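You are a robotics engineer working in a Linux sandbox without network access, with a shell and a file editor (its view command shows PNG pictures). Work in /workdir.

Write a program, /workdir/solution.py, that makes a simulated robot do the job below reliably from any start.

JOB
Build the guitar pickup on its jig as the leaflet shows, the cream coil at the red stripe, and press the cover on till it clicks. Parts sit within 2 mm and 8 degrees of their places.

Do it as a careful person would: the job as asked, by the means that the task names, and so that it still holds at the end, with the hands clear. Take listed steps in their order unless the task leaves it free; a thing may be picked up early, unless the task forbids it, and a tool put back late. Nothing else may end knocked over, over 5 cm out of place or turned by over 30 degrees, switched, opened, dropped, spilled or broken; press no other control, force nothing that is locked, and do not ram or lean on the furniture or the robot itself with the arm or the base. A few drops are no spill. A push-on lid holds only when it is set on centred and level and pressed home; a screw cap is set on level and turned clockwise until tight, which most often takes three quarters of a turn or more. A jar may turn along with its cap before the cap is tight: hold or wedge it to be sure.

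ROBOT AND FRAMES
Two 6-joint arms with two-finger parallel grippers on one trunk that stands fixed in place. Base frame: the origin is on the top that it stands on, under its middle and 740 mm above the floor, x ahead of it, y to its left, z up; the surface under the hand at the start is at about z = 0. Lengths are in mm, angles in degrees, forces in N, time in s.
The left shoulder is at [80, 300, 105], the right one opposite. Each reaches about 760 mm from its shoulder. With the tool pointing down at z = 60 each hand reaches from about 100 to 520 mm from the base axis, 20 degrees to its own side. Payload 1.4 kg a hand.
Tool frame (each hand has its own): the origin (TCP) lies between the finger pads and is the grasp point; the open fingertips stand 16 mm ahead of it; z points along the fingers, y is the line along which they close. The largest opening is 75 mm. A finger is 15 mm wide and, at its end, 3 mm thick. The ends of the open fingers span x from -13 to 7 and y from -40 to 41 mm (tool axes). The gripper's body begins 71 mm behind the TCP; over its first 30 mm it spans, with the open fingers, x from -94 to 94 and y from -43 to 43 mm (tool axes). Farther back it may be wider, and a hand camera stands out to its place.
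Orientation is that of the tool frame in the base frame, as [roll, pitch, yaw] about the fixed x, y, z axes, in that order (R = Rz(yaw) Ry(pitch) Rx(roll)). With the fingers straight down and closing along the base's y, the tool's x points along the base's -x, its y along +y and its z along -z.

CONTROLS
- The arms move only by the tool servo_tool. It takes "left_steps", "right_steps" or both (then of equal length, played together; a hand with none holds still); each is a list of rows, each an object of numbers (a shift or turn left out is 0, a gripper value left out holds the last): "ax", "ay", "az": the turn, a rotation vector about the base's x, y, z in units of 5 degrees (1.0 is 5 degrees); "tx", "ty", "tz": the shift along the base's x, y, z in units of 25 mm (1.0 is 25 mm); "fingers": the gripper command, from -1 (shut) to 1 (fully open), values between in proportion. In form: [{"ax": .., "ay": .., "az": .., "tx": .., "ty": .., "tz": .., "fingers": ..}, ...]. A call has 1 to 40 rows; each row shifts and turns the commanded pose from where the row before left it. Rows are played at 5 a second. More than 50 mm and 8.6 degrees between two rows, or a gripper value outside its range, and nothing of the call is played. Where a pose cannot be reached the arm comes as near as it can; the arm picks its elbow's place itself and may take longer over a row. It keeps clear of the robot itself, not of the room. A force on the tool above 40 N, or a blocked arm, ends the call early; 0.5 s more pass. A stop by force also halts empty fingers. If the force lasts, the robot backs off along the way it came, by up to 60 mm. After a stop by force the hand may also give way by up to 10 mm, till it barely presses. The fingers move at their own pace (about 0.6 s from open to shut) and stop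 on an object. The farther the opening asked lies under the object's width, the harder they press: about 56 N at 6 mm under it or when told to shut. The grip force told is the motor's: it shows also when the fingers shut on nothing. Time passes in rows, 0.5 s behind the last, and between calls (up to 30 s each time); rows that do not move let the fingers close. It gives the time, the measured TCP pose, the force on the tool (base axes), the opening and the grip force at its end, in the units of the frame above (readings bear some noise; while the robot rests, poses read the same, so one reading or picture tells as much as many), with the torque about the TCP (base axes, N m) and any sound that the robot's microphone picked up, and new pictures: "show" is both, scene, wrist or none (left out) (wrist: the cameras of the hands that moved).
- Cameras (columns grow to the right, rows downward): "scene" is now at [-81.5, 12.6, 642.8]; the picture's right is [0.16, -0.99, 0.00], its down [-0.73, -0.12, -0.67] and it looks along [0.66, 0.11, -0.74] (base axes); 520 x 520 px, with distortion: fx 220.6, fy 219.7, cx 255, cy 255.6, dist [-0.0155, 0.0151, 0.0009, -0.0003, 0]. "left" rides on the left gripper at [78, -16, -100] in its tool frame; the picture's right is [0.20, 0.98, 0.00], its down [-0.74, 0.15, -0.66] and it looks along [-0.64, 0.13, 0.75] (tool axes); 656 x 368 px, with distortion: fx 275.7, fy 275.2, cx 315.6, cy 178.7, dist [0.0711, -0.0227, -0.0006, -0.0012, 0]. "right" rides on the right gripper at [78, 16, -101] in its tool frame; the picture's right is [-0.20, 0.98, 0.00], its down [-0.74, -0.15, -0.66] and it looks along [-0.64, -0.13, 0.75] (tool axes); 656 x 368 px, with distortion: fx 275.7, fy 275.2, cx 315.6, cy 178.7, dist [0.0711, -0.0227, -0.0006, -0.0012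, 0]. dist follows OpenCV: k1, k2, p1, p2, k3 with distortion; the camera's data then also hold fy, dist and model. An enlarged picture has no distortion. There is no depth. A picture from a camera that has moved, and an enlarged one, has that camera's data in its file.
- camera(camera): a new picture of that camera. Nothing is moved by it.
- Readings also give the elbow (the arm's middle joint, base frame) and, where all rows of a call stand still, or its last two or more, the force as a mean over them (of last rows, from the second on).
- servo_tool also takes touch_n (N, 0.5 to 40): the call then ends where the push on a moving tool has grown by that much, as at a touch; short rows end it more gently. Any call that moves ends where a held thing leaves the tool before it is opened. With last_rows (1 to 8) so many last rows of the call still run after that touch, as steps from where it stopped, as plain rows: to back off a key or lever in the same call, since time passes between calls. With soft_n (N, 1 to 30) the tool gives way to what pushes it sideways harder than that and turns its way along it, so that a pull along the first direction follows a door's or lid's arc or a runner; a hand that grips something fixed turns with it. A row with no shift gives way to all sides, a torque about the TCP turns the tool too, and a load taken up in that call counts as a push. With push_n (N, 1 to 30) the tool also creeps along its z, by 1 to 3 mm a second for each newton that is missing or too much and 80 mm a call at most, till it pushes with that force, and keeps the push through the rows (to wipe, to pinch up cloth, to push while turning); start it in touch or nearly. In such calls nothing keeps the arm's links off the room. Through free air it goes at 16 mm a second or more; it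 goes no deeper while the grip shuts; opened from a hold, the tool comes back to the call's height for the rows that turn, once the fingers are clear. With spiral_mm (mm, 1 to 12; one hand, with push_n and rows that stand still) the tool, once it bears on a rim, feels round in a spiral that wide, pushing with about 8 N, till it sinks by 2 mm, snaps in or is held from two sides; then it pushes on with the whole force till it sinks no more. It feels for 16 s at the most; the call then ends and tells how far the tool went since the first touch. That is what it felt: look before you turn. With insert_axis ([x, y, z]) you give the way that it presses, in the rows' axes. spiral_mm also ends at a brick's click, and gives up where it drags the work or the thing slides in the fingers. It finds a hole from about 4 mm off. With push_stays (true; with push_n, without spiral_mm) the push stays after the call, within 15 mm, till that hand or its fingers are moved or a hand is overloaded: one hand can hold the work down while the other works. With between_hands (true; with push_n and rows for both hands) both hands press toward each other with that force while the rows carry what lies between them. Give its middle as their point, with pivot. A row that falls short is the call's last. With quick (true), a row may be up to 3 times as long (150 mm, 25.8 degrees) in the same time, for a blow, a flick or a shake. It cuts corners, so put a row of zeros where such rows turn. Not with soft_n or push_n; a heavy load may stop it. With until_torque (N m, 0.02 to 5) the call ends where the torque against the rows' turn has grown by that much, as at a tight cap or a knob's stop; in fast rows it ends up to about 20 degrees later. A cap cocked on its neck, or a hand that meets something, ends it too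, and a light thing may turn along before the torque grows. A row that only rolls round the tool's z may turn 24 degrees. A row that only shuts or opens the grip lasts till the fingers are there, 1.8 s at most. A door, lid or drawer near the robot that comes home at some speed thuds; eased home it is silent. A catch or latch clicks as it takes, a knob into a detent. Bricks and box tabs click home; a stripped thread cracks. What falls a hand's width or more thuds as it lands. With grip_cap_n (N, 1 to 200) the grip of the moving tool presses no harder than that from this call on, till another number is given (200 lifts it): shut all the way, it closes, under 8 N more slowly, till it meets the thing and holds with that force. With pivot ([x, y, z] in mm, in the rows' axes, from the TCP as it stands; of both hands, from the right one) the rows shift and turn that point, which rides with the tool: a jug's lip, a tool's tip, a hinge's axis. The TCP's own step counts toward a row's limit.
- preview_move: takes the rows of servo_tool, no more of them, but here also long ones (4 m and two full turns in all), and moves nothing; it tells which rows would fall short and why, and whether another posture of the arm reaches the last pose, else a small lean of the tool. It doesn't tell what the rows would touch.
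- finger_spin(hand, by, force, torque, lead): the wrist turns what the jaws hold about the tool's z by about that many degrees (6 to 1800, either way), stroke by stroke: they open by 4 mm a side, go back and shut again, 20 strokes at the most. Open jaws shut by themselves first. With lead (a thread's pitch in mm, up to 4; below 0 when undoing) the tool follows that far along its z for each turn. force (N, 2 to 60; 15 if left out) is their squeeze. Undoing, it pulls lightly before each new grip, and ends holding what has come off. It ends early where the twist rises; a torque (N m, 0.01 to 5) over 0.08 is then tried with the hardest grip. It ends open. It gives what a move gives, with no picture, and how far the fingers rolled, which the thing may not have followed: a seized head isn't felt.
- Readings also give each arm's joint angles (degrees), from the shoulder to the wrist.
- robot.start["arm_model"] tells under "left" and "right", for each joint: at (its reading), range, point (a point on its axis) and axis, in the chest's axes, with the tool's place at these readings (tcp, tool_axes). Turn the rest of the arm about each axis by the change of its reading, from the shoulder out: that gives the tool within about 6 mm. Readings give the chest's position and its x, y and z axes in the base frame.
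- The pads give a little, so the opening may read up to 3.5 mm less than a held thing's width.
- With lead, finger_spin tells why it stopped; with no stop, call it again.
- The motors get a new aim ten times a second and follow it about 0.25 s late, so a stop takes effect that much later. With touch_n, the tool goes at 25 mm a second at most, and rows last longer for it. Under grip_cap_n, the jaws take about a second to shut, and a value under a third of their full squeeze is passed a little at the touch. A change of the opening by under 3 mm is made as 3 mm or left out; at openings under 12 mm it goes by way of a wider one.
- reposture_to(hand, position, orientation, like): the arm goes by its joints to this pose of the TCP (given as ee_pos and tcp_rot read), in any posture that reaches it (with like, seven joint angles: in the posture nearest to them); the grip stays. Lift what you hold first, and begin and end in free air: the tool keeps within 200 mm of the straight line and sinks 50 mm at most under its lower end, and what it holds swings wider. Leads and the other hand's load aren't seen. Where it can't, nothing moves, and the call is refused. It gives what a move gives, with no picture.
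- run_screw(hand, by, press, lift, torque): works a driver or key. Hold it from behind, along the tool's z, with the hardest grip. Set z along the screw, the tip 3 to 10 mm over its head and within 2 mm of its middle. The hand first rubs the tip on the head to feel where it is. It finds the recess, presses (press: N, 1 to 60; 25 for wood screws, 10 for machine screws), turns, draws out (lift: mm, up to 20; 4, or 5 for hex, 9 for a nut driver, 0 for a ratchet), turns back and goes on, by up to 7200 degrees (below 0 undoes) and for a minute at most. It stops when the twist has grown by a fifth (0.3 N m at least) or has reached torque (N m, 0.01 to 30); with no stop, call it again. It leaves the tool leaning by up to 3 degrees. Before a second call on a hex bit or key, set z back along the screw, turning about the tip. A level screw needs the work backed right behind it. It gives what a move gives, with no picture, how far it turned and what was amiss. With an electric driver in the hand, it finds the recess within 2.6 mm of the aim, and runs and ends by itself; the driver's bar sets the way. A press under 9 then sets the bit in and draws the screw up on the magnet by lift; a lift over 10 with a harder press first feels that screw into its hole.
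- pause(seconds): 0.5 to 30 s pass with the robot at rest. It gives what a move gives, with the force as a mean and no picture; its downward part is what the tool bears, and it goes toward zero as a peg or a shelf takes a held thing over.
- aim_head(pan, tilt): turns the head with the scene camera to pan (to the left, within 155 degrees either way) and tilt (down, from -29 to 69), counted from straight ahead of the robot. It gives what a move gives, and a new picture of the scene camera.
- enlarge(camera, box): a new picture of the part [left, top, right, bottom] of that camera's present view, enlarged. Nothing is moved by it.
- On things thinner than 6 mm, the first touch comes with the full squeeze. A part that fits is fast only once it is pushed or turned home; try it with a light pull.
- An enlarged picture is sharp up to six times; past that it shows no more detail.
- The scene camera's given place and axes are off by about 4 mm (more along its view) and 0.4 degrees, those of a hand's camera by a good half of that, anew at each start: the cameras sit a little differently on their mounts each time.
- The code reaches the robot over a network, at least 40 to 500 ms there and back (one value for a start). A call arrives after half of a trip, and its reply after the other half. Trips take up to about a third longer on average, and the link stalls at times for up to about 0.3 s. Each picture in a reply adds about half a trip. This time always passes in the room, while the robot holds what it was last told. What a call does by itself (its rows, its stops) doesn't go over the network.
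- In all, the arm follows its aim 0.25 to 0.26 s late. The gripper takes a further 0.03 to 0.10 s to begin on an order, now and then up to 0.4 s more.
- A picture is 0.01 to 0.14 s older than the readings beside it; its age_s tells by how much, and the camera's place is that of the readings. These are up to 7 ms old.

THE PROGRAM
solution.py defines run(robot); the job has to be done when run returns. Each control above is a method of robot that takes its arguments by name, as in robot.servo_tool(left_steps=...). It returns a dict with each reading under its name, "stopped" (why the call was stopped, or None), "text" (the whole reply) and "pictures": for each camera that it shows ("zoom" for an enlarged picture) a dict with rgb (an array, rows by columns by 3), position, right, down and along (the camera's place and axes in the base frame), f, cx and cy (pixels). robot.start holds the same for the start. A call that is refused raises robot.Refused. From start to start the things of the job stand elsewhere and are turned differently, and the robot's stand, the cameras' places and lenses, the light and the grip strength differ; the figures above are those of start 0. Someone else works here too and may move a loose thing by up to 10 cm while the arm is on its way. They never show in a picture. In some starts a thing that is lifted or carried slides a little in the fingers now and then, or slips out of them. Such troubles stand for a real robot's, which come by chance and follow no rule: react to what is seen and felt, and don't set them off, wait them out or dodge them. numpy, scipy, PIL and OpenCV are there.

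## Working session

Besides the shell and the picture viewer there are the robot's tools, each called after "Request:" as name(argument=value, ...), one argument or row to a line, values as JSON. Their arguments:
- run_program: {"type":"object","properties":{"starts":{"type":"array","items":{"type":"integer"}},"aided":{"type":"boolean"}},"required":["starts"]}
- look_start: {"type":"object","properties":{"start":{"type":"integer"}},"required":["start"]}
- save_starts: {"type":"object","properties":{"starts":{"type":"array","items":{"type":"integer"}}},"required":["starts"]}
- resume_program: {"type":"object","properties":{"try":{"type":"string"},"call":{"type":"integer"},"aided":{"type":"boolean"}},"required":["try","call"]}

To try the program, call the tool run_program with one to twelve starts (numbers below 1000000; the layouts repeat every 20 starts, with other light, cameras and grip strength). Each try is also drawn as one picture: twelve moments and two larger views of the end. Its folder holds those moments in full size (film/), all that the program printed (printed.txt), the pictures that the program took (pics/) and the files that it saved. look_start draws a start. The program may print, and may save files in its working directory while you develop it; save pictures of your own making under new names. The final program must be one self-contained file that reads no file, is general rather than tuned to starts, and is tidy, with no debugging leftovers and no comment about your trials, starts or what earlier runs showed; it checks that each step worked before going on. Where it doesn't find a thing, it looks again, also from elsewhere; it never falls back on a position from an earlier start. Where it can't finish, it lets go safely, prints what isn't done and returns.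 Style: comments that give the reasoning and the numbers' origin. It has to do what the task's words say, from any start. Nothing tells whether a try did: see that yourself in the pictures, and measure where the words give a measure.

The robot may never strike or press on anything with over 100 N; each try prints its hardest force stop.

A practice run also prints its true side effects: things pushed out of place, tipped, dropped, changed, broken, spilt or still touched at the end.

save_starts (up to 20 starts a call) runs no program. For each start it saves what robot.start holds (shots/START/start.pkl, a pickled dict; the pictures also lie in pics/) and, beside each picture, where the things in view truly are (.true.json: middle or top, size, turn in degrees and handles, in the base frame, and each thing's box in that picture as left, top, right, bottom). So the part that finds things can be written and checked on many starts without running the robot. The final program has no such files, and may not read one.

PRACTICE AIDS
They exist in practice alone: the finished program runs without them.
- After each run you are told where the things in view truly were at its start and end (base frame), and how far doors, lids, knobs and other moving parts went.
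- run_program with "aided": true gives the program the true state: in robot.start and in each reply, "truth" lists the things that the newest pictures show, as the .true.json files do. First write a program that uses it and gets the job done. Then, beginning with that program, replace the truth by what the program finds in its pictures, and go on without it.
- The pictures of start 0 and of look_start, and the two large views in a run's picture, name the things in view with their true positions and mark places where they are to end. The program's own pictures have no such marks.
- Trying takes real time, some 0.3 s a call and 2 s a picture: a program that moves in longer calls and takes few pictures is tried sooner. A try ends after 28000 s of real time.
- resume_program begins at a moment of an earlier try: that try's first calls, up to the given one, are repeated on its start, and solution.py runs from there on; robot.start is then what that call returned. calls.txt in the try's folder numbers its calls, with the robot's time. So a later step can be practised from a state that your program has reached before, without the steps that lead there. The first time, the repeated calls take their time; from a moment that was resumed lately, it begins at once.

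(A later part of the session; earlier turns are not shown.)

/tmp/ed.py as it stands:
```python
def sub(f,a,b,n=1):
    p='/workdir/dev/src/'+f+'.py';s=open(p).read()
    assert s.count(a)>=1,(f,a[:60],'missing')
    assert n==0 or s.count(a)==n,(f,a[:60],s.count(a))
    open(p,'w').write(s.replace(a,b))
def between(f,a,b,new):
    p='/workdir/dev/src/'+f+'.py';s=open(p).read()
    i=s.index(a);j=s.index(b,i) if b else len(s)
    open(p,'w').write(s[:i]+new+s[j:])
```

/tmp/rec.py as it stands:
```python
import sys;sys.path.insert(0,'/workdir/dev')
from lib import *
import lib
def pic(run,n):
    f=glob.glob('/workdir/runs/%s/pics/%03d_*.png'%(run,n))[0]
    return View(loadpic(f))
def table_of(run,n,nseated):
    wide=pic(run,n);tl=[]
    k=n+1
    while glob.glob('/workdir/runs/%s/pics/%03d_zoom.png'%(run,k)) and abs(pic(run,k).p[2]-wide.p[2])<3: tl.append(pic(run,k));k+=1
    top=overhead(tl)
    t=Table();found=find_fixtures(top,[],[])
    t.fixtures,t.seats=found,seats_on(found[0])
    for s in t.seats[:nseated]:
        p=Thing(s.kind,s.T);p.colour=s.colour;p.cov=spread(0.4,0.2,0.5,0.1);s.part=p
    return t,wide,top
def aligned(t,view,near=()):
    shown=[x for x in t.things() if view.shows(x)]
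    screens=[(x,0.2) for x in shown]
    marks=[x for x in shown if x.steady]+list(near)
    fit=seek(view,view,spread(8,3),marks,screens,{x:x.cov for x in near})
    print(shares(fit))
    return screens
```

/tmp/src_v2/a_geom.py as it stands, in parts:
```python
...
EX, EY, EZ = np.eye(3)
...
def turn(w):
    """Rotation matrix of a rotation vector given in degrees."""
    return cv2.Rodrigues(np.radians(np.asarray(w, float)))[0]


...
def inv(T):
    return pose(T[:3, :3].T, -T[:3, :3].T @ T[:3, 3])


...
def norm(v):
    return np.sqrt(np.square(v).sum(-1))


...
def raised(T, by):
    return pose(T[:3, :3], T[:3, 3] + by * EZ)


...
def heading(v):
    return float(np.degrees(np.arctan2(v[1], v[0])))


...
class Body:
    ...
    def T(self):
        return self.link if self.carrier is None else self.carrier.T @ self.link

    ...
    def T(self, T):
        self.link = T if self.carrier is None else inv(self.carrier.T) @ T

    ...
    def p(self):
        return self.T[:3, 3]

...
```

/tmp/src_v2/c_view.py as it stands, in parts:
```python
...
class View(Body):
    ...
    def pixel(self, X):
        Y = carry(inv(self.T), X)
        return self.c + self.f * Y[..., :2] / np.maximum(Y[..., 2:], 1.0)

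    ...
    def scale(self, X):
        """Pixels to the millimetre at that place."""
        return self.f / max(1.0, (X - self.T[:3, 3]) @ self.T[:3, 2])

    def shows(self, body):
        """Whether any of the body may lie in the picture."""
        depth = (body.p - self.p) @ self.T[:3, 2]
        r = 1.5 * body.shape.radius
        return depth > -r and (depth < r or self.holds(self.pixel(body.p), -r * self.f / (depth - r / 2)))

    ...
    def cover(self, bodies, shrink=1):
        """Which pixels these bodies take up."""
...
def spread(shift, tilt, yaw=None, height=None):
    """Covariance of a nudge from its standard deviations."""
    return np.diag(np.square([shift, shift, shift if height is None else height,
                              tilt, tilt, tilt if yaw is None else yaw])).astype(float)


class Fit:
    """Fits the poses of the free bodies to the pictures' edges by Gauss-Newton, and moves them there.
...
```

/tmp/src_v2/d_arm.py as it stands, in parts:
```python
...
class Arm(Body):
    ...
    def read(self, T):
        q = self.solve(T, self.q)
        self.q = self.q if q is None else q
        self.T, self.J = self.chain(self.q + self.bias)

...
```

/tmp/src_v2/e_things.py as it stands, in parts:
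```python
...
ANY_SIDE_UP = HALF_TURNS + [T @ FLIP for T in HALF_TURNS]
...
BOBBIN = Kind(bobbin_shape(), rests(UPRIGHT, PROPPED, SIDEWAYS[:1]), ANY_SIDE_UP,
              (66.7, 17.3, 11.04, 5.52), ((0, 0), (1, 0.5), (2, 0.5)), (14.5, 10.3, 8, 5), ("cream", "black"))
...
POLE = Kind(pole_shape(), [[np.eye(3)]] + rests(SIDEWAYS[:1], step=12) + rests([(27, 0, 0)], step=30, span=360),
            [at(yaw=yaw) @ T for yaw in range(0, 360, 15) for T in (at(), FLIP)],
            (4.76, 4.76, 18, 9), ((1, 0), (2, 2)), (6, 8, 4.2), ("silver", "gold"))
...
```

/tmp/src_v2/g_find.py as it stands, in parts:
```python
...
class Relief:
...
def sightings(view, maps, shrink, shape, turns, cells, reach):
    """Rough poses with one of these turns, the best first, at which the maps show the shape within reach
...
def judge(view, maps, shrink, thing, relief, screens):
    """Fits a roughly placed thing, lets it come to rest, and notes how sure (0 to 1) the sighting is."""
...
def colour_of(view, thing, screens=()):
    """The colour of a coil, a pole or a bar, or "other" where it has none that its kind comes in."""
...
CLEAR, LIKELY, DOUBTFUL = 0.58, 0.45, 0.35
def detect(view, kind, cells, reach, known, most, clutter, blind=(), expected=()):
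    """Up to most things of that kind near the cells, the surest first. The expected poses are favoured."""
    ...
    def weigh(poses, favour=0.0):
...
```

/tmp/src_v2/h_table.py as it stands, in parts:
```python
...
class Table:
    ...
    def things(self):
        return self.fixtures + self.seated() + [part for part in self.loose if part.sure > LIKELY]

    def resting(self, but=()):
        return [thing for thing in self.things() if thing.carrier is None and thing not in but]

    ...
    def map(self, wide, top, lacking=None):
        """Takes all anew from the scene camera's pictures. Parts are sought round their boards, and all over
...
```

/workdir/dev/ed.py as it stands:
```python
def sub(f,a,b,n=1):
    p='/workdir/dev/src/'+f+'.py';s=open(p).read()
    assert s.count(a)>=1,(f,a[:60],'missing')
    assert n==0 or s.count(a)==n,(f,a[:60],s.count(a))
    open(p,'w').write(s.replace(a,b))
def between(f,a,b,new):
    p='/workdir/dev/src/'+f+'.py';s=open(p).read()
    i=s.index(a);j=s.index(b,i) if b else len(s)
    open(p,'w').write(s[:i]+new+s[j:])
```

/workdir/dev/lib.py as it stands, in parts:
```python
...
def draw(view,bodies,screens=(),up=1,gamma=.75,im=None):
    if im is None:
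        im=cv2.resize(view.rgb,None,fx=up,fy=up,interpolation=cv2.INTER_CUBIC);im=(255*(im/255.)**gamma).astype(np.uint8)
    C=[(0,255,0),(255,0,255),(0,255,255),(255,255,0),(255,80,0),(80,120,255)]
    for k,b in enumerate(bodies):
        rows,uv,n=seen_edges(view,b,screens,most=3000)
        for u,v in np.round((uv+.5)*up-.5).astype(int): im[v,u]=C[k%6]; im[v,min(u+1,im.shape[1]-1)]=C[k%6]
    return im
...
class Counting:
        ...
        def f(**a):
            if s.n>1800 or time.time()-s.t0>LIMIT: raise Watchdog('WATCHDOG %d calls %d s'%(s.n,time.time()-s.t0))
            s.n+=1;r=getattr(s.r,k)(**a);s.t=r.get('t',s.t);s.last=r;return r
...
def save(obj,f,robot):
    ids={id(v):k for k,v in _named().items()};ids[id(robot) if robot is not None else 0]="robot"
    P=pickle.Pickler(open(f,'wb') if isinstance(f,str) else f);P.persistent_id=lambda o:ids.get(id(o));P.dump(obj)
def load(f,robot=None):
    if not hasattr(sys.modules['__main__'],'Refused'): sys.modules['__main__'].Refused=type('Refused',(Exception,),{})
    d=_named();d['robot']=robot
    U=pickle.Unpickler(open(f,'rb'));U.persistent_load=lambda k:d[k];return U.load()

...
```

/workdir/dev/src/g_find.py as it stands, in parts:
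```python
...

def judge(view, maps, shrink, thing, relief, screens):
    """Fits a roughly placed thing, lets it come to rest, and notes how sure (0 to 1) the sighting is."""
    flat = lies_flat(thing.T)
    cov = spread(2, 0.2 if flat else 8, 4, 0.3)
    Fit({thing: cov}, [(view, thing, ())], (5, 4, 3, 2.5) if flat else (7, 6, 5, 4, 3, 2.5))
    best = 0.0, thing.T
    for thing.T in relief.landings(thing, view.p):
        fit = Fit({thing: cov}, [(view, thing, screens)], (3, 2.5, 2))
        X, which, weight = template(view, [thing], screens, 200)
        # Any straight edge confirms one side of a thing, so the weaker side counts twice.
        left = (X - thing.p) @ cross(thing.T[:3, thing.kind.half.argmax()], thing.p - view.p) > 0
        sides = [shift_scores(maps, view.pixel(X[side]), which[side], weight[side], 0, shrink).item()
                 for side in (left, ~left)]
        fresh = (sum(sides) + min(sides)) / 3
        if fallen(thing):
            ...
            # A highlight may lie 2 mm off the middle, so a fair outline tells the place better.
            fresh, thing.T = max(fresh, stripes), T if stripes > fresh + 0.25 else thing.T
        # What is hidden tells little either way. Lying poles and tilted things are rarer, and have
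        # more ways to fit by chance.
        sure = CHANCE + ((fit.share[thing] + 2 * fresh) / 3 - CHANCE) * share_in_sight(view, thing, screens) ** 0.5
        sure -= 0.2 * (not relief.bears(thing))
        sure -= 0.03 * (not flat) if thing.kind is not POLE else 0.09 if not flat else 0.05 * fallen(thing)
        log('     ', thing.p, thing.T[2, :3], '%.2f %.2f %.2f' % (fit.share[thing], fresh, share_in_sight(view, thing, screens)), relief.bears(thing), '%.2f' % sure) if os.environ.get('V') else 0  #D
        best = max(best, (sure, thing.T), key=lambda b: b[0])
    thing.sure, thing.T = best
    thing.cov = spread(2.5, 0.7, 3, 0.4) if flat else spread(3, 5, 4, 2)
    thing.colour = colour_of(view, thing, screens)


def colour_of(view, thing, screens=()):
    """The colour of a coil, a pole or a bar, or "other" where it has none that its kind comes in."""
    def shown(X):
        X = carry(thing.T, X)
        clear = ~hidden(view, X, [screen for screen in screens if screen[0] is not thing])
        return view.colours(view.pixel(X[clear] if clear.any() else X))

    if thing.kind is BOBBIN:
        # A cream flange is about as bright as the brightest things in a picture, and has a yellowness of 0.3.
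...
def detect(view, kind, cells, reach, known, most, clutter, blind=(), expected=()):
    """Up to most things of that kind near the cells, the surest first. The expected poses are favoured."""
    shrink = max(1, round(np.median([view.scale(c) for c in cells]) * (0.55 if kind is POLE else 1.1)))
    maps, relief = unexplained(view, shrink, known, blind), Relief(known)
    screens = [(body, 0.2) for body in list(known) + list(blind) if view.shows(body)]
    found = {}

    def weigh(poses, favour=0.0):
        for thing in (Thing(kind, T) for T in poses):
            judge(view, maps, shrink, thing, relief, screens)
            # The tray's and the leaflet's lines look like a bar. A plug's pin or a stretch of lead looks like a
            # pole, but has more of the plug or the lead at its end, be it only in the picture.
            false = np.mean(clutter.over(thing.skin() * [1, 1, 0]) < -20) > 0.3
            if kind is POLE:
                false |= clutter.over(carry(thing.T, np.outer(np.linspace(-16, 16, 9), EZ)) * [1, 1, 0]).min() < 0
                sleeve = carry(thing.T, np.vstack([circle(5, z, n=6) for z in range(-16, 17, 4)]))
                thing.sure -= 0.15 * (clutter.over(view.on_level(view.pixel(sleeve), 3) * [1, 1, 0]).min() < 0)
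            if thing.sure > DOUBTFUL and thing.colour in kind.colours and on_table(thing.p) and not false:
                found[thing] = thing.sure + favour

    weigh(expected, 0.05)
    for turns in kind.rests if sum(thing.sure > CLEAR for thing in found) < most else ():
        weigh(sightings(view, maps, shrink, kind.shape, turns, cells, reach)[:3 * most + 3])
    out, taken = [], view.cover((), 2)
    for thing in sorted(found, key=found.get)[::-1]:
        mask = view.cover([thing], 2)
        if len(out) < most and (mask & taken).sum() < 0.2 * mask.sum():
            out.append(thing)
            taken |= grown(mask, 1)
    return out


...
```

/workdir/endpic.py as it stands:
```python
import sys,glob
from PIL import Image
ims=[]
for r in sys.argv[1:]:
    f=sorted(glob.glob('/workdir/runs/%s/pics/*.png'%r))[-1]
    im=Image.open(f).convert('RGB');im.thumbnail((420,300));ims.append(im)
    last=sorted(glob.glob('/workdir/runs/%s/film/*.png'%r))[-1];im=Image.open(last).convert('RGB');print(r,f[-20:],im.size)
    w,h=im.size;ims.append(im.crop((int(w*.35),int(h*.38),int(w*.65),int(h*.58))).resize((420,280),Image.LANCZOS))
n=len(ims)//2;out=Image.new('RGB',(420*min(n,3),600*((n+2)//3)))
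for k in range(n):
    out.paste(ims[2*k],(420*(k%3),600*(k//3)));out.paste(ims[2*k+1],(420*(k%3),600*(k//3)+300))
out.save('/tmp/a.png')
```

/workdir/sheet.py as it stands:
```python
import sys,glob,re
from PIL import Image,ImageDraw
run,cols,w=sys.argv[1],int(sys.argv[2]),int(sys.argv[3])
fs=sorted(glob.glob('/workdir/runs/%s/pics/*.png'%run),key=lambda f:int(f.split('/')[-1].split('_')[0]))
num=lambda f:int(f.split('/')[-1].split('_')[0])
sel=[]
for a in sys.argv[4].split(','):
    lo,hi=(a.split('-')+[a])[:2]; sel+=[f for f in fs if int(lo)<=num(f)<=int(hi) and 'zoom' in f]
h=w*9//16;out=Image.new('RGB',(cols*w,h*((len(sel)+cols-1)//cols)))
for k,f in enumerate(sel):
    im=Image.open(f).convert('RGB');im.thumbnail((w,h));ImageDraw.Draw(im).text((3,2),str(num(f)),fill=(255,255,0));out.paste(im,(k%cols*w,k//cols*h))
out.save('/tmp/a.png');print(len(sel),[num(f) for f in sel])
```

Request:
run_program(
  starts=[106,107,108,109,110,111],
)

```text
start 106: the program ran to its end; ended at 1521 s after 848 calls; force stops 0; side effects: none; picture: runs/040_start106/film.png
truly, at the start (base frame, mm): pickup baseplate middle [350.0, 125.0, 29.0], turned -90.0 degrees; bar magnet middle [350.0, 40.0, 23.0], turned -90.0 degrees; maple spacer middle [300.0, 40.0, 23.0], turned -90.0 degrees; maple spacer middle [255.0, 40.0, 23.0], turned -90.0 degrees; cream coil bobbin middle [204.0, 115.0, 6.0], turned -72.0 degrees; black coil bobbin middle [297.0, 125.0, 18.0], turned -90.0 degrees; silver pole piece middle [397.0, -365.0, 9.0], turned 5.0 degrees; silver pole piece middle [394.0, -233.0, 9.0], turned -163.0 degrees; silver pole piece middle [378.0, -264.0, 21.0], turned -61.0 degrees; silver pole piece middle [364.0, -220.0, 2.0], turned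 0.0 degrees; gold pole piece middle [322.0, -424.0, 9.0], turned 62.0 degrees; gold pole piece middle [345.0, -381.0, 21.0], turned -141.0 degrees; open pickup cover middle [334.0, -314.0, 22.0], turned 76.0 degrees; red mini plug middle [374.0, 282.0, 5.0], turned 90.0 degrees; red mini plug middle [374.0, 318.0, 5.0], turned 90.0 degrees; red mini plug middle [374.0, 248.0, 5.0], turned 90.0 degrees
truly, at the end (base frame, mm): pickup baseplate middle [300.0, -120.0, 33.0], turned -90.0 degrees; cream coil bobbin middle [291.0, -121.0, 45.0], turned 90.0 degrees; black coil bobbin middle [309.0, -121.0, 45.0], turned -90.0 degrees; silver pole piece middle [291.0, -96.0, 42.0], turned -58.0 degrees; silver pole piece middle [291.0, -136.0, 42.0], turned 52.0 degrees; silver pole piece middle [291.0, -116.0, 42.0], turned -117.0 degrees; silver pole piece middle [291.0, -125.0, 42.0], turned -24.0 degrees; silver pole piece middle [291.0, -146.0, 42.0], turned 171.0 degrees; silver pole piece middle [291.0, -106.0, 42.0], turned 77.0 degrees; gold pole piece middle [309.0, -116.0, 42.0], turned 157.0 degrees; gold pole piece middle [309.0, -96.0, 42.0], turned -143.0 degrees; gold pole piece middle [309.0, -125.0, 42.0], turned -104.0 degrees; gold pole piece middle [309.0, -136.0, 42.0], turned 117.0 degrees; gold pole piece middle [309.0, -146.0, 42.0], turned -59.0 degrees; gold pole piece middle [309.0, -105.0, 42.0], turned -97.0 degrees; open pickup cover middle [300.0, -120.0, 42.0], turned 90.0 degrees
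Trouble: the fingers do not come down round the part.
Trouble: the fingers do not come down round the part.
The pickup is built.

start 107: the program ran to its end; ended at 1181 s after 704 calls; force stops 0; side effects: none; picture: runs/040_start107/film.png
truly, at the start (base frame, mm): pickup baseplate middle [350.0, 225.0, 29.0], turned -90.0 degrees; bar magnet middle [350.0, 140.0, 23.0], turned -90.0 degrees; maple spacer middle [300.0, 140.0, 23.0], turned -90.0 degrees; maple spacer middle [255.0, 140.0, 23.0], turned -90.0 degrees; cream coil bobbin middle [400.0, 113.0, 6.0], turned -86.0 degrees; black coil bobbin middle [235.0, 230.0, 18.0], turned -16.0 degrees; silver pole piece middle [381.0, -160.0, 21.0], turned -110.0 degrees; silver pole piece middle [384.0, -119.0, 9.0], turned 130.0 degrees; silver pole piece middle [394.0, -198.0, 9.0], turned -34.0 degrees; gold pole piece middle [351.0, -280.0, 21.0], turned -141.0 degrees; gold pole piece middle [400.0, -247.0, 9.0], turned -179.0 degrees; open pickup cover middle [353.0, -225.0, 22.0], turned -90.0 degrees; red mini plug middle [374.0, 312.0, 5.0], turned 90.0 degrees; red mini plug middle [374.0, 348.0, 5.0], turned 90.0 degrees; red harness lead middle [449.0, 330.0, 2.0]; blue mini plug middle [374.0, -352.0, 5.0], turned 90.0 degrees
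truly, at the end (base frame, mm): pickup baseplate middle [300.0, -21.0, 33.0], turned -90.0 degrees; cream coil bobbin middle [291.0, -21.0, 45.0], turned -90.0 degrees; black coil bobbin middle [309.0, -21.0, 45.0], turned 90.0 degrees; silver pole piece middle [291.0, -26.0, 42.0], turned -92.0 degrees; silver pole piece middle [291.0, -6.0, 42.0], turned 8.0 degrees; silver pole piece middle [291.0, -16.0, 42.0], turned 100.0 degrees; silver pole piece middle [291.0, -36.0, 42.0], turned 152.0 degrees; silver pole piece middle [291.0, 4.0, 42.0], turned -41.0 degrees; silver pole piece middle [291.0, -46.0, 42.0], turned 7.0 degrees; gold pole piece middle [309.0, -46.0, 42.0], turned -45.0 degrees; gold pole piece middle [309.0, -16.0, 42.0], turned -60.0 degrees; gold pole piece middle [309.0, -6.0, 42.0], turned 171.0 degrees; gold pole piece middle [309.0, -36.0, 42.0], turned 137.0 degrees; gold pole piece middle [309.0, 4.0, 42.0], turned -46.0 degrees; gold pole piece middle [309.0, -26.0, 42.0], turned -141.0 degrees; open pickup cover middle [300.0, -21.0, 42.0], turned -90.0 degrees
Trouble: the part does not go in.
The pickup is built.

start 108: the program ran to its end; ended at 1031 s after 737 calls; force stops 0; side effects: none; picture: runs/040_start108/film.png
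truly, at the start (base frame, mm): pickup baseplate middle [357.0, 307.0, 29.0], turned -100.0 degrees; bar magnet middle [343.0, 223.0, 23.0], turned -100.0 degrees; maple spacer middle [294.0, 232.0, 23.0], turned -100.0 degrees; maple spacer middle [250.0, 239.0, 23.0], turned -100.0 degrees; cream coil bobbin middle [391.0, 187.0, 12.0], turned 102.0 degrees; black coil bobbin middle [313.0, 367.0, 18.0], turned 77.0 degrees; gold pole piece middle [394.0, -123.0, 9.0], turned -4.0 degrees; open pickup cover middle [379.0, -178.0, 22.0], turned 78.0 degrees; blue mini plug middle [374.0, -288.0, 5.0], turned 90.0 degrees; blue mini plug middle [374.0, -322.0, 5.0], turned 90.0 degrees; blue mini plug middle [374.0, -252.0, 5.0], turned 90.0 degrees; blue harness lead middle [449.0, -270.0, 2.0]; blue mini plug middle [374.0, -358.0, 5.0], turned 90.0 degrees; blue harness lead middle [449.0, -340.0, 2.0]; coil parts board middle [306.0, 275.0, 14.0], turned -100.0 degrees; blue mini plug middle [374.0, -392.0, 5.0], turned 90.0 degrees
truly, at the end (base frame, mm): pickup baseplate middle [300.0, 80.0, 33.0], turned 90.0 degrees; bar magnet middle [300.0, 80.0, 36.0], turned -90.0 degrees; cream coil bobbin middle [291.0, 80.0, 45.0], turned 89.0 degrees; black coil bobbin middle [309.0, 80.0, 45.0], turned 90.0 degrees; silver pole piece middle [291.0, 65.0, 42.0], turned 80.0 degrees; silver pole piece middle [291.0, 85.0, 42.0], turned 102.0 degrees; silver pole piece middle [291.0, 95.0, 42.0], turned -146.0 degrees; silver pole piece middle [291.0, 75.0, 42.0], turned 148.0 degrees; silver pole piece middle [291.0, 55.0, 42.0], turned -28.0 degrees; silver pole piece middle [291.0, 105.0, 42.0], turned 127.0 degrees; gold pole piece middle [309.0, 105.0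, 42.0], turned -14.0 degrees; gold pole piece middle [309.0, 65.0, 42.0], turned 129.0 degrees; gold pole piece middle [309.0, 55.0, 42.0], turned 52.0 degrees; gold pole piece middle [309.0, 95.0, 42.0], turned 1.0 degrees; gold pole piece middle [309.0, 85.0, 42.0], turned -63.0 degrees; gold pole piece middle [309.0, 75.0, 42.0], turned 63.0 degrees
Trouble: the fingers have not closed on the part.
The pickup is built.

start 109: the program ran to its end; ended at 1458 s after 917 calls; force stops 0; side effects: none; picture: runs/040_start109/film.png
truly, at the start (base frame, mm): pickup baseplate middle [350.0, 325.0, 29.0], turned -90.0 degrees; bar magnet middle [350.0, 240.0, 23.0], turned -90.0 degrees; maple spacer middle [300.0, 240.0, 23.0], turned -90.0 degrees; maple spacer middle [255.0, 240.0, 23.0], turned -90.0 degrees; cream coil bobbin middle [404.0, 222.0, 14.0], turned -143.0 degrees; black coil bobbin middle [202.0, 216.0, 6.0], turned -73.0 degrees; silver pole piece middle [401.0, -75.0, 9.0], turned -116.0 degrees; gold pole piece middle [395.0, -199.0, 9.0], turned -179.0 degrees; gold pole piece middle [402.0, -95.0, 9.0], turned -80.0 degrees; open pickup cover middle [344.0, -201.0, 22.0], turned 125.0 degrees; blue mini plug middle [374.0, -288.0, 5.0], turned 90.0 degrees; blue mini plug middle [374.0, -322.0, 5.0], turned 90.0 degrees; blue mini plug middle [374.0, -252.0, 5.0], turned 90.0 degrees; blue harness lead middle [449.0, -270.0, 2.0]; blue mini plug middle [374.0, -358.0, 5.0], turned 90.0 degrees; blue harness lead middle [449.0, -340.0, 2.0]
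truly, at the end (base frame, mm): pickup baseplate middle [300.0, 80.0, 33.0], turned 90.0 degrees; bar magnet middle [300.0, 80.0, 36.0], turned -90.0 degrees; cream coil bobbin middle [291.0, 80.0, 45.0], turned 90.0 degrees; black coil bobbin middle [309.0, 80.0, 45.0], turned -90.0 degrees; silver pole piece middle [291.0, 95.0, 42.0], turned -130.0 degrees; silver pole piece middle [291.0, 85.0, 42.0], turned 12.0 degrees; silver pole piece middle [291.0, 105.0, 42.0], turned 176.0 degrees; silver pole piece middle [291.0, 75.0, 42.0], turned 104.0 degrees; silver pole piece middle [291.0, 65.0, 42.0], turned 143.0 degrees; silver pole piece middle [291.0, 55.0, 42.0], turned -108.0 degrees; gold pole piece middle [309.0, 75.0, 42.0], turned -117.0 degrees; gold pole piece middle [309.0, 65.0, 42.0], turned 79.0 degrees; gold pole piece middle [309.0, 95.0, 42.0], turned -16.0 degrees; gold pole piece middle [309.0, 55.0, 42.0], turned 153.0 degrees; gold pole piece middle [309.0, 85.0, 42.0], turned 163.0 degrees; gold pole piece middle [309.0, 105.0, 42.0], turned 5.0 degrees
Trouble: the part is no longer there.
Trouble: the jig or a board is not where it was.
Trouble: there is no way to set the part down.
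The pickup is built.

start 110: the program ran to its end; ended at 1163 s after 571 calls; force stops 0; side effects: none; picture: runs/040_start110/film.png
truly, at the start (base frame, mm): pickup baseplate middle [350.0, 129.0, 29.0], turned -90.0 degrees; bar magnet middle [350.0, 44.0, 23.0], turned -90.0 degrees; maple spacer middle [300.0, 44.0, 23.0], turned -90.0 degrees; maple spacer middle [255.0, 44.0, 23.0], turned -90.0 degrees; cream coil bobbin middle [236.0, 187.0, 17.0], turned 119.0 degrees; black coil bobbin middle [410.0, 76.0, 9.0], turned 98.0 degrees; silver pole piece middle [334.0, -392.0, 21.0], turned 11.0 degrees; silver pole piece middle [389.0, -429.0, 9.0], turned -151.0 degrees; gold pole piece middle [336.0, -361.0, 21.0], turned -7.0 degrees; open pickup cover middle [385.0, -343.0, 22.0], turned -73.0 degrees; red mini plug middle [374.0, 282.0, 5.0], turned 90.0 degrees; red mini plug middle [374.0, 318.0, 5.0], turned 90.0 degrees; red mini plug middle [374.0, 248.0, 5.0], turned 90.0 degrees; red harness lead middle [449.0, 300.0, 2.0]; red mini plug middle [374.0, 352.0, 5.0], turned 90.0 degrees; red harness lead middle [449.0, 230.0, 2.0]
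truly, at the end (base frame, mm): pickup baseplate middle [300.0, -120.0, 33.0], turned -90.0 degrees; bar magnet middle [301.0, -120.0, 36.0], turned -90.0 degrees; maple spacer middle [286.0, -120.0, 36.0], turned -89.0 degrees; maple spacer middle [315.0, -120.0, 36.0], turned -90.0 degrees; cream coil bobbin middle [238.0, 196.0, 17.0], turned 120.0 degrees; black coil bobbin middle [410.0, 76.0, 9.0], turned 98.0 degrees; open pickup cover middle [385.0, -343.0, 22.0], turned -73.0 degrees; yellow scrap tray middle [265.0, -632.0, 13.0], turned -90.0 degrees; yellow mini plug middle [374.0, 458.0, 5.0], turned 90.0 degrees; blue mini plug middle [374.0, -522.0, 5.0], turned 90.0 degrees; blue mini plug middle [374.0, -488.0, 5.0], turned 90.0 degrees; blue mini plug middle [374.0, -558.0, 5.0], turned 90.0 degrees; pole piece board middle [305.0, -325.0, 10.0], turned -90.0 degrees; yellow mini plug middle [374.0, 422.0, 5.0], turned 90.0 degrees; blue mini plug middle [374.0, -452.0, 5.0], turned 90.0 degrees; blue mini plug middle [374.0, -592.0, 5.0], turned 90.0 degrees
Trouble: the part is no longer there.
Stopped, for no cream coil is to be found. Not done: cream coil, black coil, silver pole, silver pole, silver pole, silver pole, silver pole, silver pole, gold pole, gold pole, gold pole, gold pole, gold pole, gold pole, cover.

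start 111: the program ran to its end; ended at 1464 s after 1040 calls; force stops 0; side effects: none; picture: runs/040_start111/film.png
truly, at the start (base frame, mm): pickup baseplate middle [353.0, 223.0, 29.0], turned -83.0 degrees; bar magnet middle [363.0, 139.0, 23.0], turned -83.0 degrees; maple spacer middle [313.0, 133.0, 23.0], turned -83.0 degrees; maple spacer middle [269.0, 128.0, 23.0], turned -83.0 degrees; cream coil bobbin middle [257.0, 276.0, 15.0], turned 106.0 degrees; black coil bobbin middle [302.0, 279.0, 16.0], turned 98.0 degrees; silver pole piece middle [393.0, -189.0, 9.0], turned -73.0 degrees; silver pole piece middle [363.0, -329.0, 9.0], turned -38.0 degrees; gold pole piece middle [400.0, -287.0, 2.0], turned -90.0 degrees; gold pole piece middle [400.0, -263.0, 2.0], turned -90.0 degrees; open pickup cover middle [353.0, -225.0, 22.0], turned -90.0 degrees; red mini plug middle [374.0, 312.0, 5.0], turned 90.0 degrees; red mini plug middle [374.0, 348.0, 5.0], turned 90.0 degrees; red harness lead middle [449.0, 330.0, 2.0]; blue mini plug middle [374.0, -352.0, 5.0], turned 90.0 degrees; red mini plug middle [374.0, 382.0, 5.0], turned 90.0 degrees
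truly, at the end (base frame, mm): pickup baseplate middle [300.0, -20.0, 33.0], turned -90.0 degrees; cream coil bobbin middle [291.0, -20.0, 45.0], turned 90.0 degrees; black coil bobbin middle [309.0, -20.0, 45.0], turned 90.0 degrees; silver pole piece middle [290.0, -15.0, 42.0], turned 156.0 degrees; silver pole piece middle [291.0, -45.0, 42.0], turned 131.0 degrees; silver pole piece middle [291.0, -25.0, 42.0], turned -28.0 degrees; silver pole piece middle [290.0, 5.0, 42.0], turned 136.0 degrees; silver pole piece middle [290.0, -5.0, 42.0], turned 83.0 degrees; silver pole piece middle [290.0, -35.0, 42.0], turned 4.0 degrees; gold pole piece middle [309.0, -15.0, 42.0], turned -72.0 degrees; gold pole piece middle [309.0, -5.0, 42.0], turned -172.0 degrees; gold pole piece middle [308.0, -45.0, 42.0], turned 10.0 degrees; gold pole piece middle [309.0, -36.0, 42.0], turned 150.0 degrees; gold pole piece middle [309.0, -26.0, 42.0], turned 156.0 degrees; gold pole piece middle [308.0, 5.0, 42.0], turned -22.0 degrees; open pickup cover middle [300.0, -20.0, 42.0], turned -90.0 degrees
Trouble: stopped in row 21 (right hand): the held thing left the tool; the commanded pose is now the measured one.
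Trouble: the part does not go in.
The pickup is built.
```

```bash
cd /workdir; ls runs/040_start110/pics | grep scene.png | tr '\n' ' '; python3 endpic.py 040_start108 040_start109 040_start110; cp /tmp/a.png /tmp/b.png; grep aim_head runs/040_start110/calls.txt
```

```text
000_scene.png 006_scene.png 211_scene.png 223_scene.png 427_scene.png 040_start108 08/pics/782_zoom.png (640, 400)
040_start109 09/pics/969_zoom.png (640, 400)
040_start110 10/pics/621_zoom.png (640, 400)
5 11.0 s aim_head
184 255.0 s aim_head
196 274.0 s aim_head
384 719.0 s aim_head
```

View /tmp/b.png

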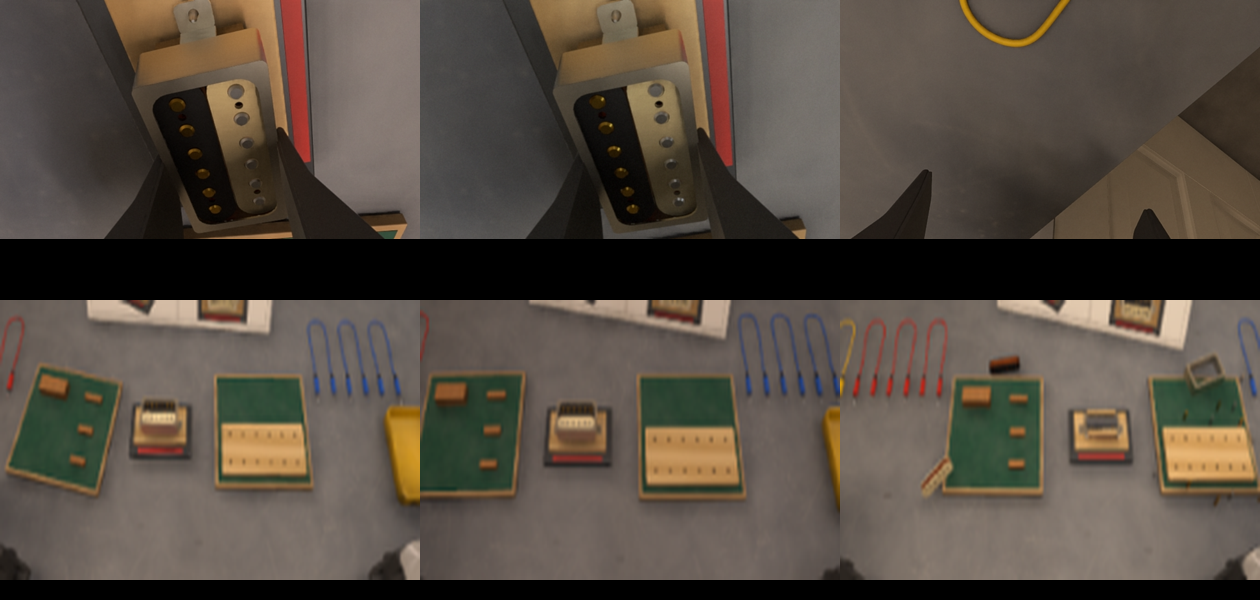

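```bash
cd /workdir; python3 sheet.py 040_start110 5 320 185-210,235-275
```

```text
29 [187, 189, 191, 193, 196, 198, 200, 202, 209, 237, 238, 240, 241, 245, 246, 249, 250, 253, 254, 257, 258, 262, 263, 265, 266, 270, 271, 273, 274]
```

View /tmp/a.png

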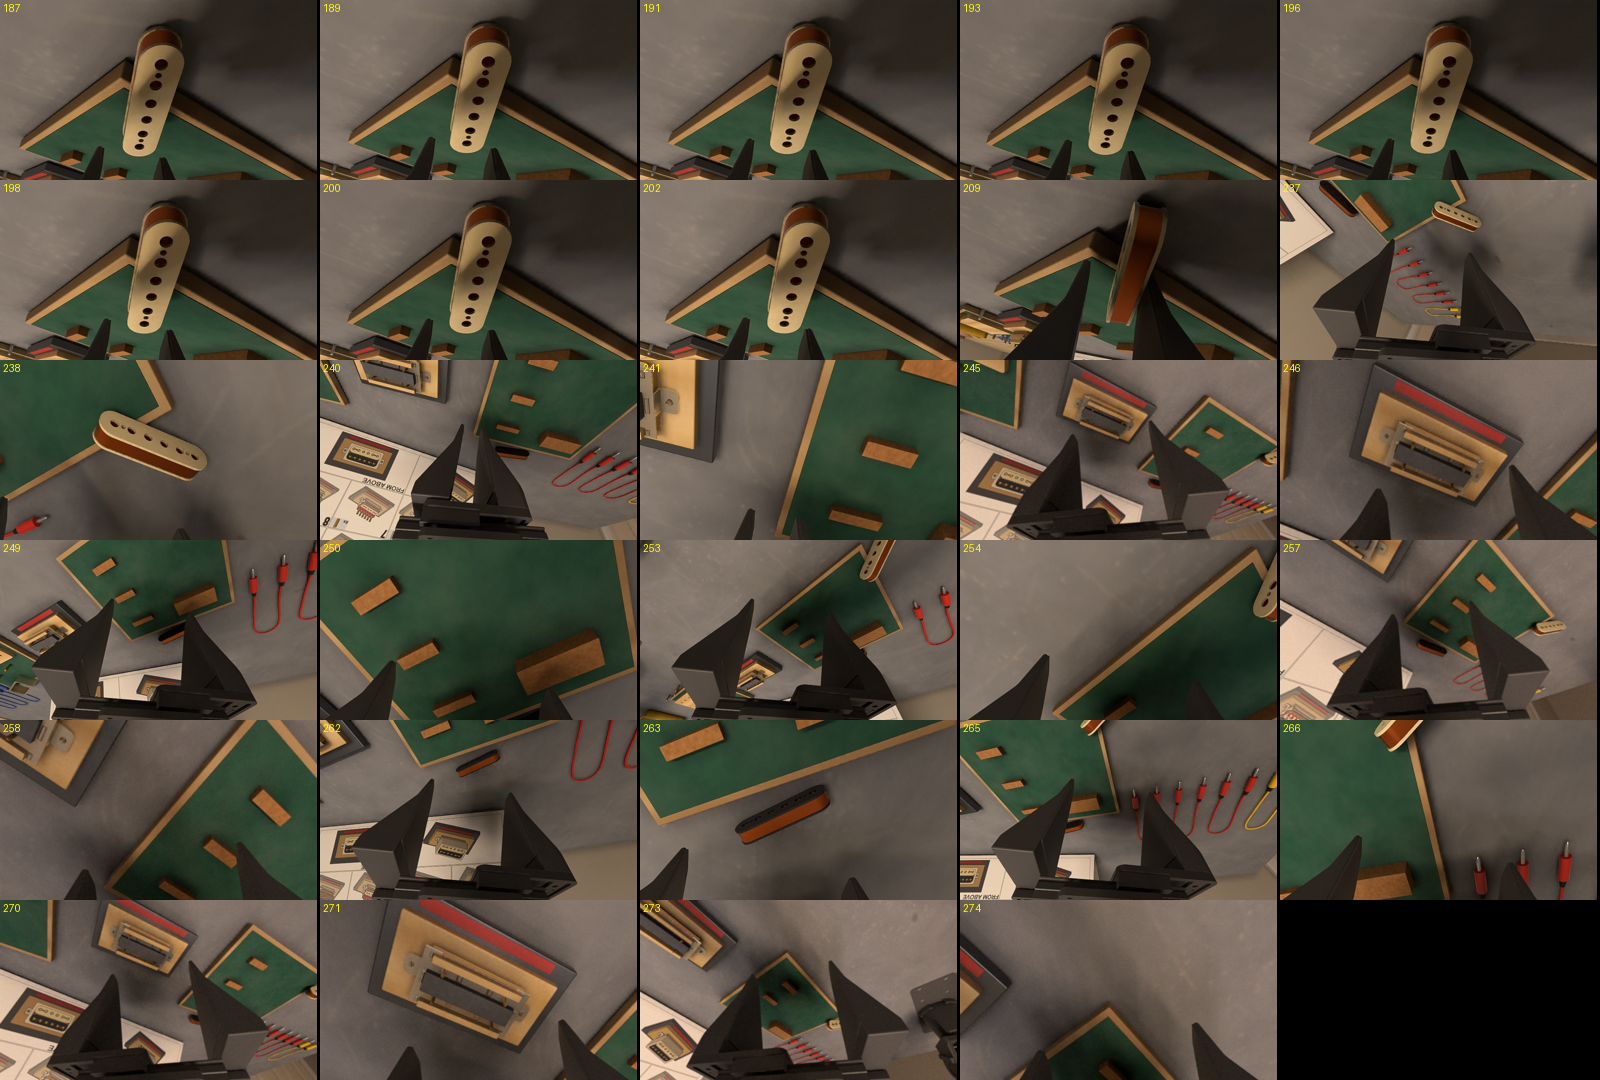

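```bash
cd /workdir/dev; cat > /tmp/t17.py <<'EOF'
import os;os.environ['NOSNAP']='1'
exec(open('/tmp/rec.py').read())
lib.log=lambda *a:print(*a)
run='040_start110'
if not os.path.exists('/tmp/t110.pkl'):
    t,wide,top=table_of(run,211,4);t.map(wide,top);save((t,wide,top),'/tmp/t110.pkl',None)
t,wide,top=load('/tmp/t110.pkl')
t.loose=[p for p in t.loose if p.p[1]<150]
v=pic(run,238);w=pic(run,237)
T0=w.T;aligned(t,w);v.T=w.T@inv(T0)@v.T
sc=aligned(t,v) if 0 else [(x,.2) for x in t.things() if v.shows(x)]
Fit({v:spread(2,.5)},[(v,t.fixtures[2],sc)])
save((t,top,v),'/tmp/t110b.pkl',None)
os.environ['V']='1'
ims=[]
for view in (top,v):
    t0=time.time();F=detect(view,BOBBIN,[np.array([238.,196,15])],25,t.resting(),1,t.clutter)
    print('==',time.time()-t0,[(f.p,f.T[2,:3],f.sure,f.colour) for f in F])
    u,w_=(view.pixel(np.array([238.,196,15]))*3).astype(int);r=int(50*3*view.scale(np.array([238.,196,15])))
    ims.append(cv2.resize(draw(view,F+t.fixtures,(),3)[max(0,w_-r):w_+r,max(0,u-r):u+r],(700,700)))
cv2.imwrite('/tmp/a.png',np.hstack(ims)[...,::-1])
EOF
python3 /tmp/t17.py 2>&1 | cut -c1-170
```

```text
MAP bob0.74 bob0.46 co 0.75 pog0.79 pog0.79 pog0.73 pog0.69 pos0.64 pos0.62 pog0.62 pos0.61 pos0.54 pos0.54 pos0.53 pog0.51
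coil_board 0.76/193
      [236.35 198.23  17.51] [ 0. -0.  1.] 0.36 0.55 0.95 False 0.28
      [249.59 205.6   17.51] [-0.  0.  1.] 0.23 0.25 0.98 False 0.04
      [255.68 209.47   5.51] [-0.  0.  1.] 0.25 0.28 0.89 True 0.27
      [248.5  210.83  17.52] [ 0. -0.  1.] 0.27 0.25 0.98 False 0.06
      [255.6  214.21   5.52] [ 0. -0.  1.] 0.28 0.28 0.91 True 0.28
      [222.58 173.96  17.53] [0. 0. 1.] 0.21 0.17 1.00 True 0.18
      [217.91 169.28  17.52] [0. 0. 1.] 0.16 0.12 1.00 False -0.06
      [236.02 197.22  20.22] [-0.08 -0.43  0.9 ] 0.51 0.63 1.00 False 0.36
      [247.63 205.53  20.11] [-0.01 -0.4   0.92] 0.50 0.25 0.98 False 0.10
      [246.7  203.18  13.66] [-0.22  0.14  0.97] 0.28 0.34 1.00 True 0.29
      [211.82 167.24  19.6 ] [0.19 0.57 0.8 ] 0.30 0.25 1.00 False 0.04
      [236.08 199.86  20.64] [-0.  1.  0.] 0.59 0.63 0.97 False 0.41
      [229.89 206.87  20.65] [0. 1. 0.] 0.40 0.50 0.99 False 0.27
      [230.4  207.19  19.7 ] [0. 1. 0.] 0.40 0.50 0.98 False 0.26
      [229.76 218.26   8.65] [0. 1. 0.] 0.34 0.40 1.00 True 0.38
      [255.65 177.69  20.65] [-0.  1.  0.] 0.29 0.28 0.91 True 0.28
== 0.8880960941314697 [(array([236.08, 199.86,  20.64]), array([-0.,  1.,  0.]), np.float64(0.4119629494890475), 'cream')]
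      [235.91 198.38  17.51] [ 0. -0.  1.] 0.21 0.55 0.94 False 0.23
      [250.59 206.55  17.53] [0. 0. 1.] 0.14 0.28 0.97 False 0.03
      [249.46 201.4   17.53] [-0.  0.  1.] 0.14 0.29 0.97 False 0.04
      [256.31 204.53   5.52] [-0.  0.  1.] 0.14 0.29 0.90 True 0.24
      [237.53 196.88  18.31] [-0.3  -0.44  0.85] 0.56 0.63 1.00 False 0.38
      [241.7  189.38  21.22] [-0.07 -0.44  0.9 ] 0.41 0.50 1.00 False 0.24
      [252.35 213.14  17.98] [-0.06 -0.41  0.91] 0.44 0.29 1.00 False 0.11
      [253.14 213.45  16.66] [-0.06 -0.41  0.91] 0.43 0.28 1.00 False 0.10
      [257.32 215.03   9.85] [-0.06 -0.41  0.91] 0.44 0.29 0.99 False 0.11
      [231.05 236.22   7.25] [-0.02 -0.18  0.98] 0.10 0.18 1.00 False -0.08
      [231.6  172.2   20.72] [ 0.23 -0.02  0.97] 0.14 0.15 1.00 False -0.08
      [237.45 197.36  20.64] [ 0.  1. -0.] 0.20 0.57 0.96 False 0.24
      [242.47 191.46  20.63] [-0.  1. -0.] 0.22 0.52 0.95 False 0.22
      [246.3  187.56  20.67] [-0.  1. -0.] 0.22 0.42 0.94 True 0.35
== 0.5994162559509277 [(array([237.53, 196.88,  18.31]), array([-0.3 , -0.44,  0.85]), np.float64(0.3795276039895241), 'cream')]
```

View /tmp/a.png

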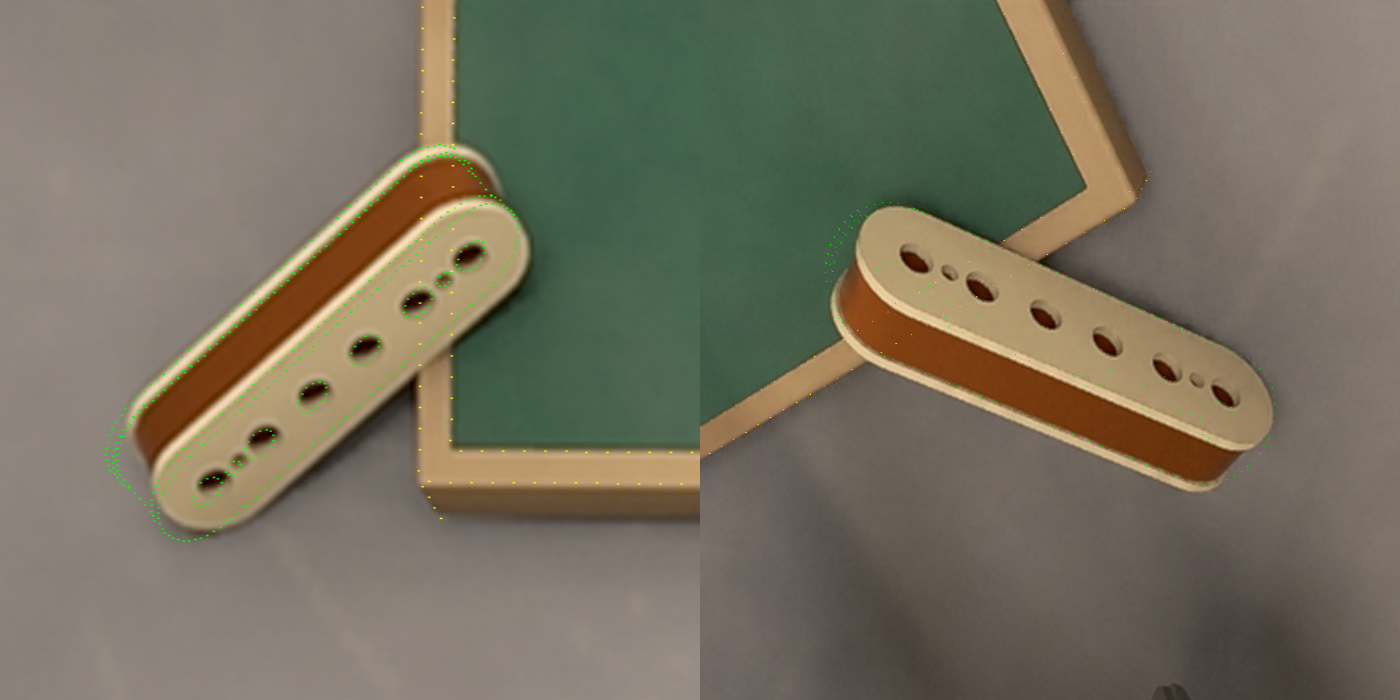

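```bash
cd /workdir/dev; python3 - <<'EOF'
from ed import *
sub('g_find','''    """Fits a roughly placed thing, lets it come to rest, and notes how sure (0 to 1) the sighting is."""''',
'''    """Fits a roughly placed thing, lets it come to rest, and notes how sure (0 to 1) the sighting is. Gives how
    much of it lies on edges that nothing else explains."""''')
sub('g_find','''    best = 0.0, thing.T
''','''    best, freshest = (0.0, thing.T), 0.0
''')
sub('g_find','''        best = max(best, (sure, thing.T), key=lambda b: b[0])
''','''        best, freshest = max(best, (sure, thing.T), key=lambda b: b[0]), max(freshest, fresh)
''')
sub('g_find','''    thing.colour = colour_of(view, thing, screens)

''','''    thing.colour = colour_of(view, thing, screens)
    return freshest


def tumbled(thing):
    """Orientations in which the thing's long axis runs about as it does now, with any side up and either end raised."""
    rolls = range(0, 180 if thing.kind.alike is ANY_SIDE_UP else 360, 20)
    return [turn((heading(thing.T[:3, 0]) + yaw) * EZ) @ turn(pitch * EY) @ turn(roll * EX)
            for yaw in range(-12, 13, 6) for pitch in (-20, 0, 20) for roll in rolls]

''')
sub('g_find','''    found = {}
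''','''    found, fresh = {}, {}
''')
sub('g_find','''            judge(view, maps, shrink, thing, relief, screens)
''','''            fresh[thing] = judge(view, maps, shrink, thing, relief, screens)
''')
sub('g_find','''    out, taken = [], view.cover((), 2)
''','''    # A big part that fits but half way may lean on something, tipped about two axes.
    done = [thing for thing in found if thing.sure > CLEAR + 0.07]
    for thing in sorted(fresh, key=fresh.get)[::-1] if kind is not POLE else ():
        if fresh[thing] > 0.42 and all(norm((thing.p - other.p)[:2]) > kind.shape.radius for other in done):
            done.append(thing)
            weigh(sightings(view, maps, shrink, kind.shape, tumbled(thing), [thing.p], 10)[:3])
    out, taken = [], view.cover((), 2)
''')
EOF
python3 /tmp/t17.py 2>&1 | cut -c1-170 | grep -B4 "=="
```

```text
      [255.65 177.69  20.65] [-0.  1.  0.] 0.29 0.28 0.91 True 0.28
      [238.34 198.98  17.24] [-0.31  0.93 -0.18] 0.84 0.79 1.00 True 0.78
      [234.85 198.44  24.78] [ 0.2   0.98 -0.  ] 0.48 0.65 0.98 False 0.36
      [240.61 200.34  19.24] [-0.41  0.88  0.24] 0.42 0.63 1.00 False 0.33
== 1.2620127201080322 [(array([238.34, 198.98,  17.24]), array([-0.31,  0.93, -0.18]), np.float64(0.777769057091817), 'cream')]
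--
      [246.3  187.56  20.67] [-0.  1. -0.] 0.22 0.42 0.94 True 0.35
      [237.72 198.45  17.87] [-0.37  0.92 -0.13] 0.71 0.78 1.00 True 0.72
      [229.33 200.95  19.38] [-0.37  0.81  0.45] 0.37 0.72 1.00 True 0.58
      [238.63 207.67  17.17] [-0.3   0.82  0.5 ] 0.43 0.72 1.00 True 0.59
== 0.8453292846679688 [(array([237.72, 198.45,  17.87]), array([-0.37,  0.92, -0.13]), np.float64(0.7249025475061109), 'cream')]
```

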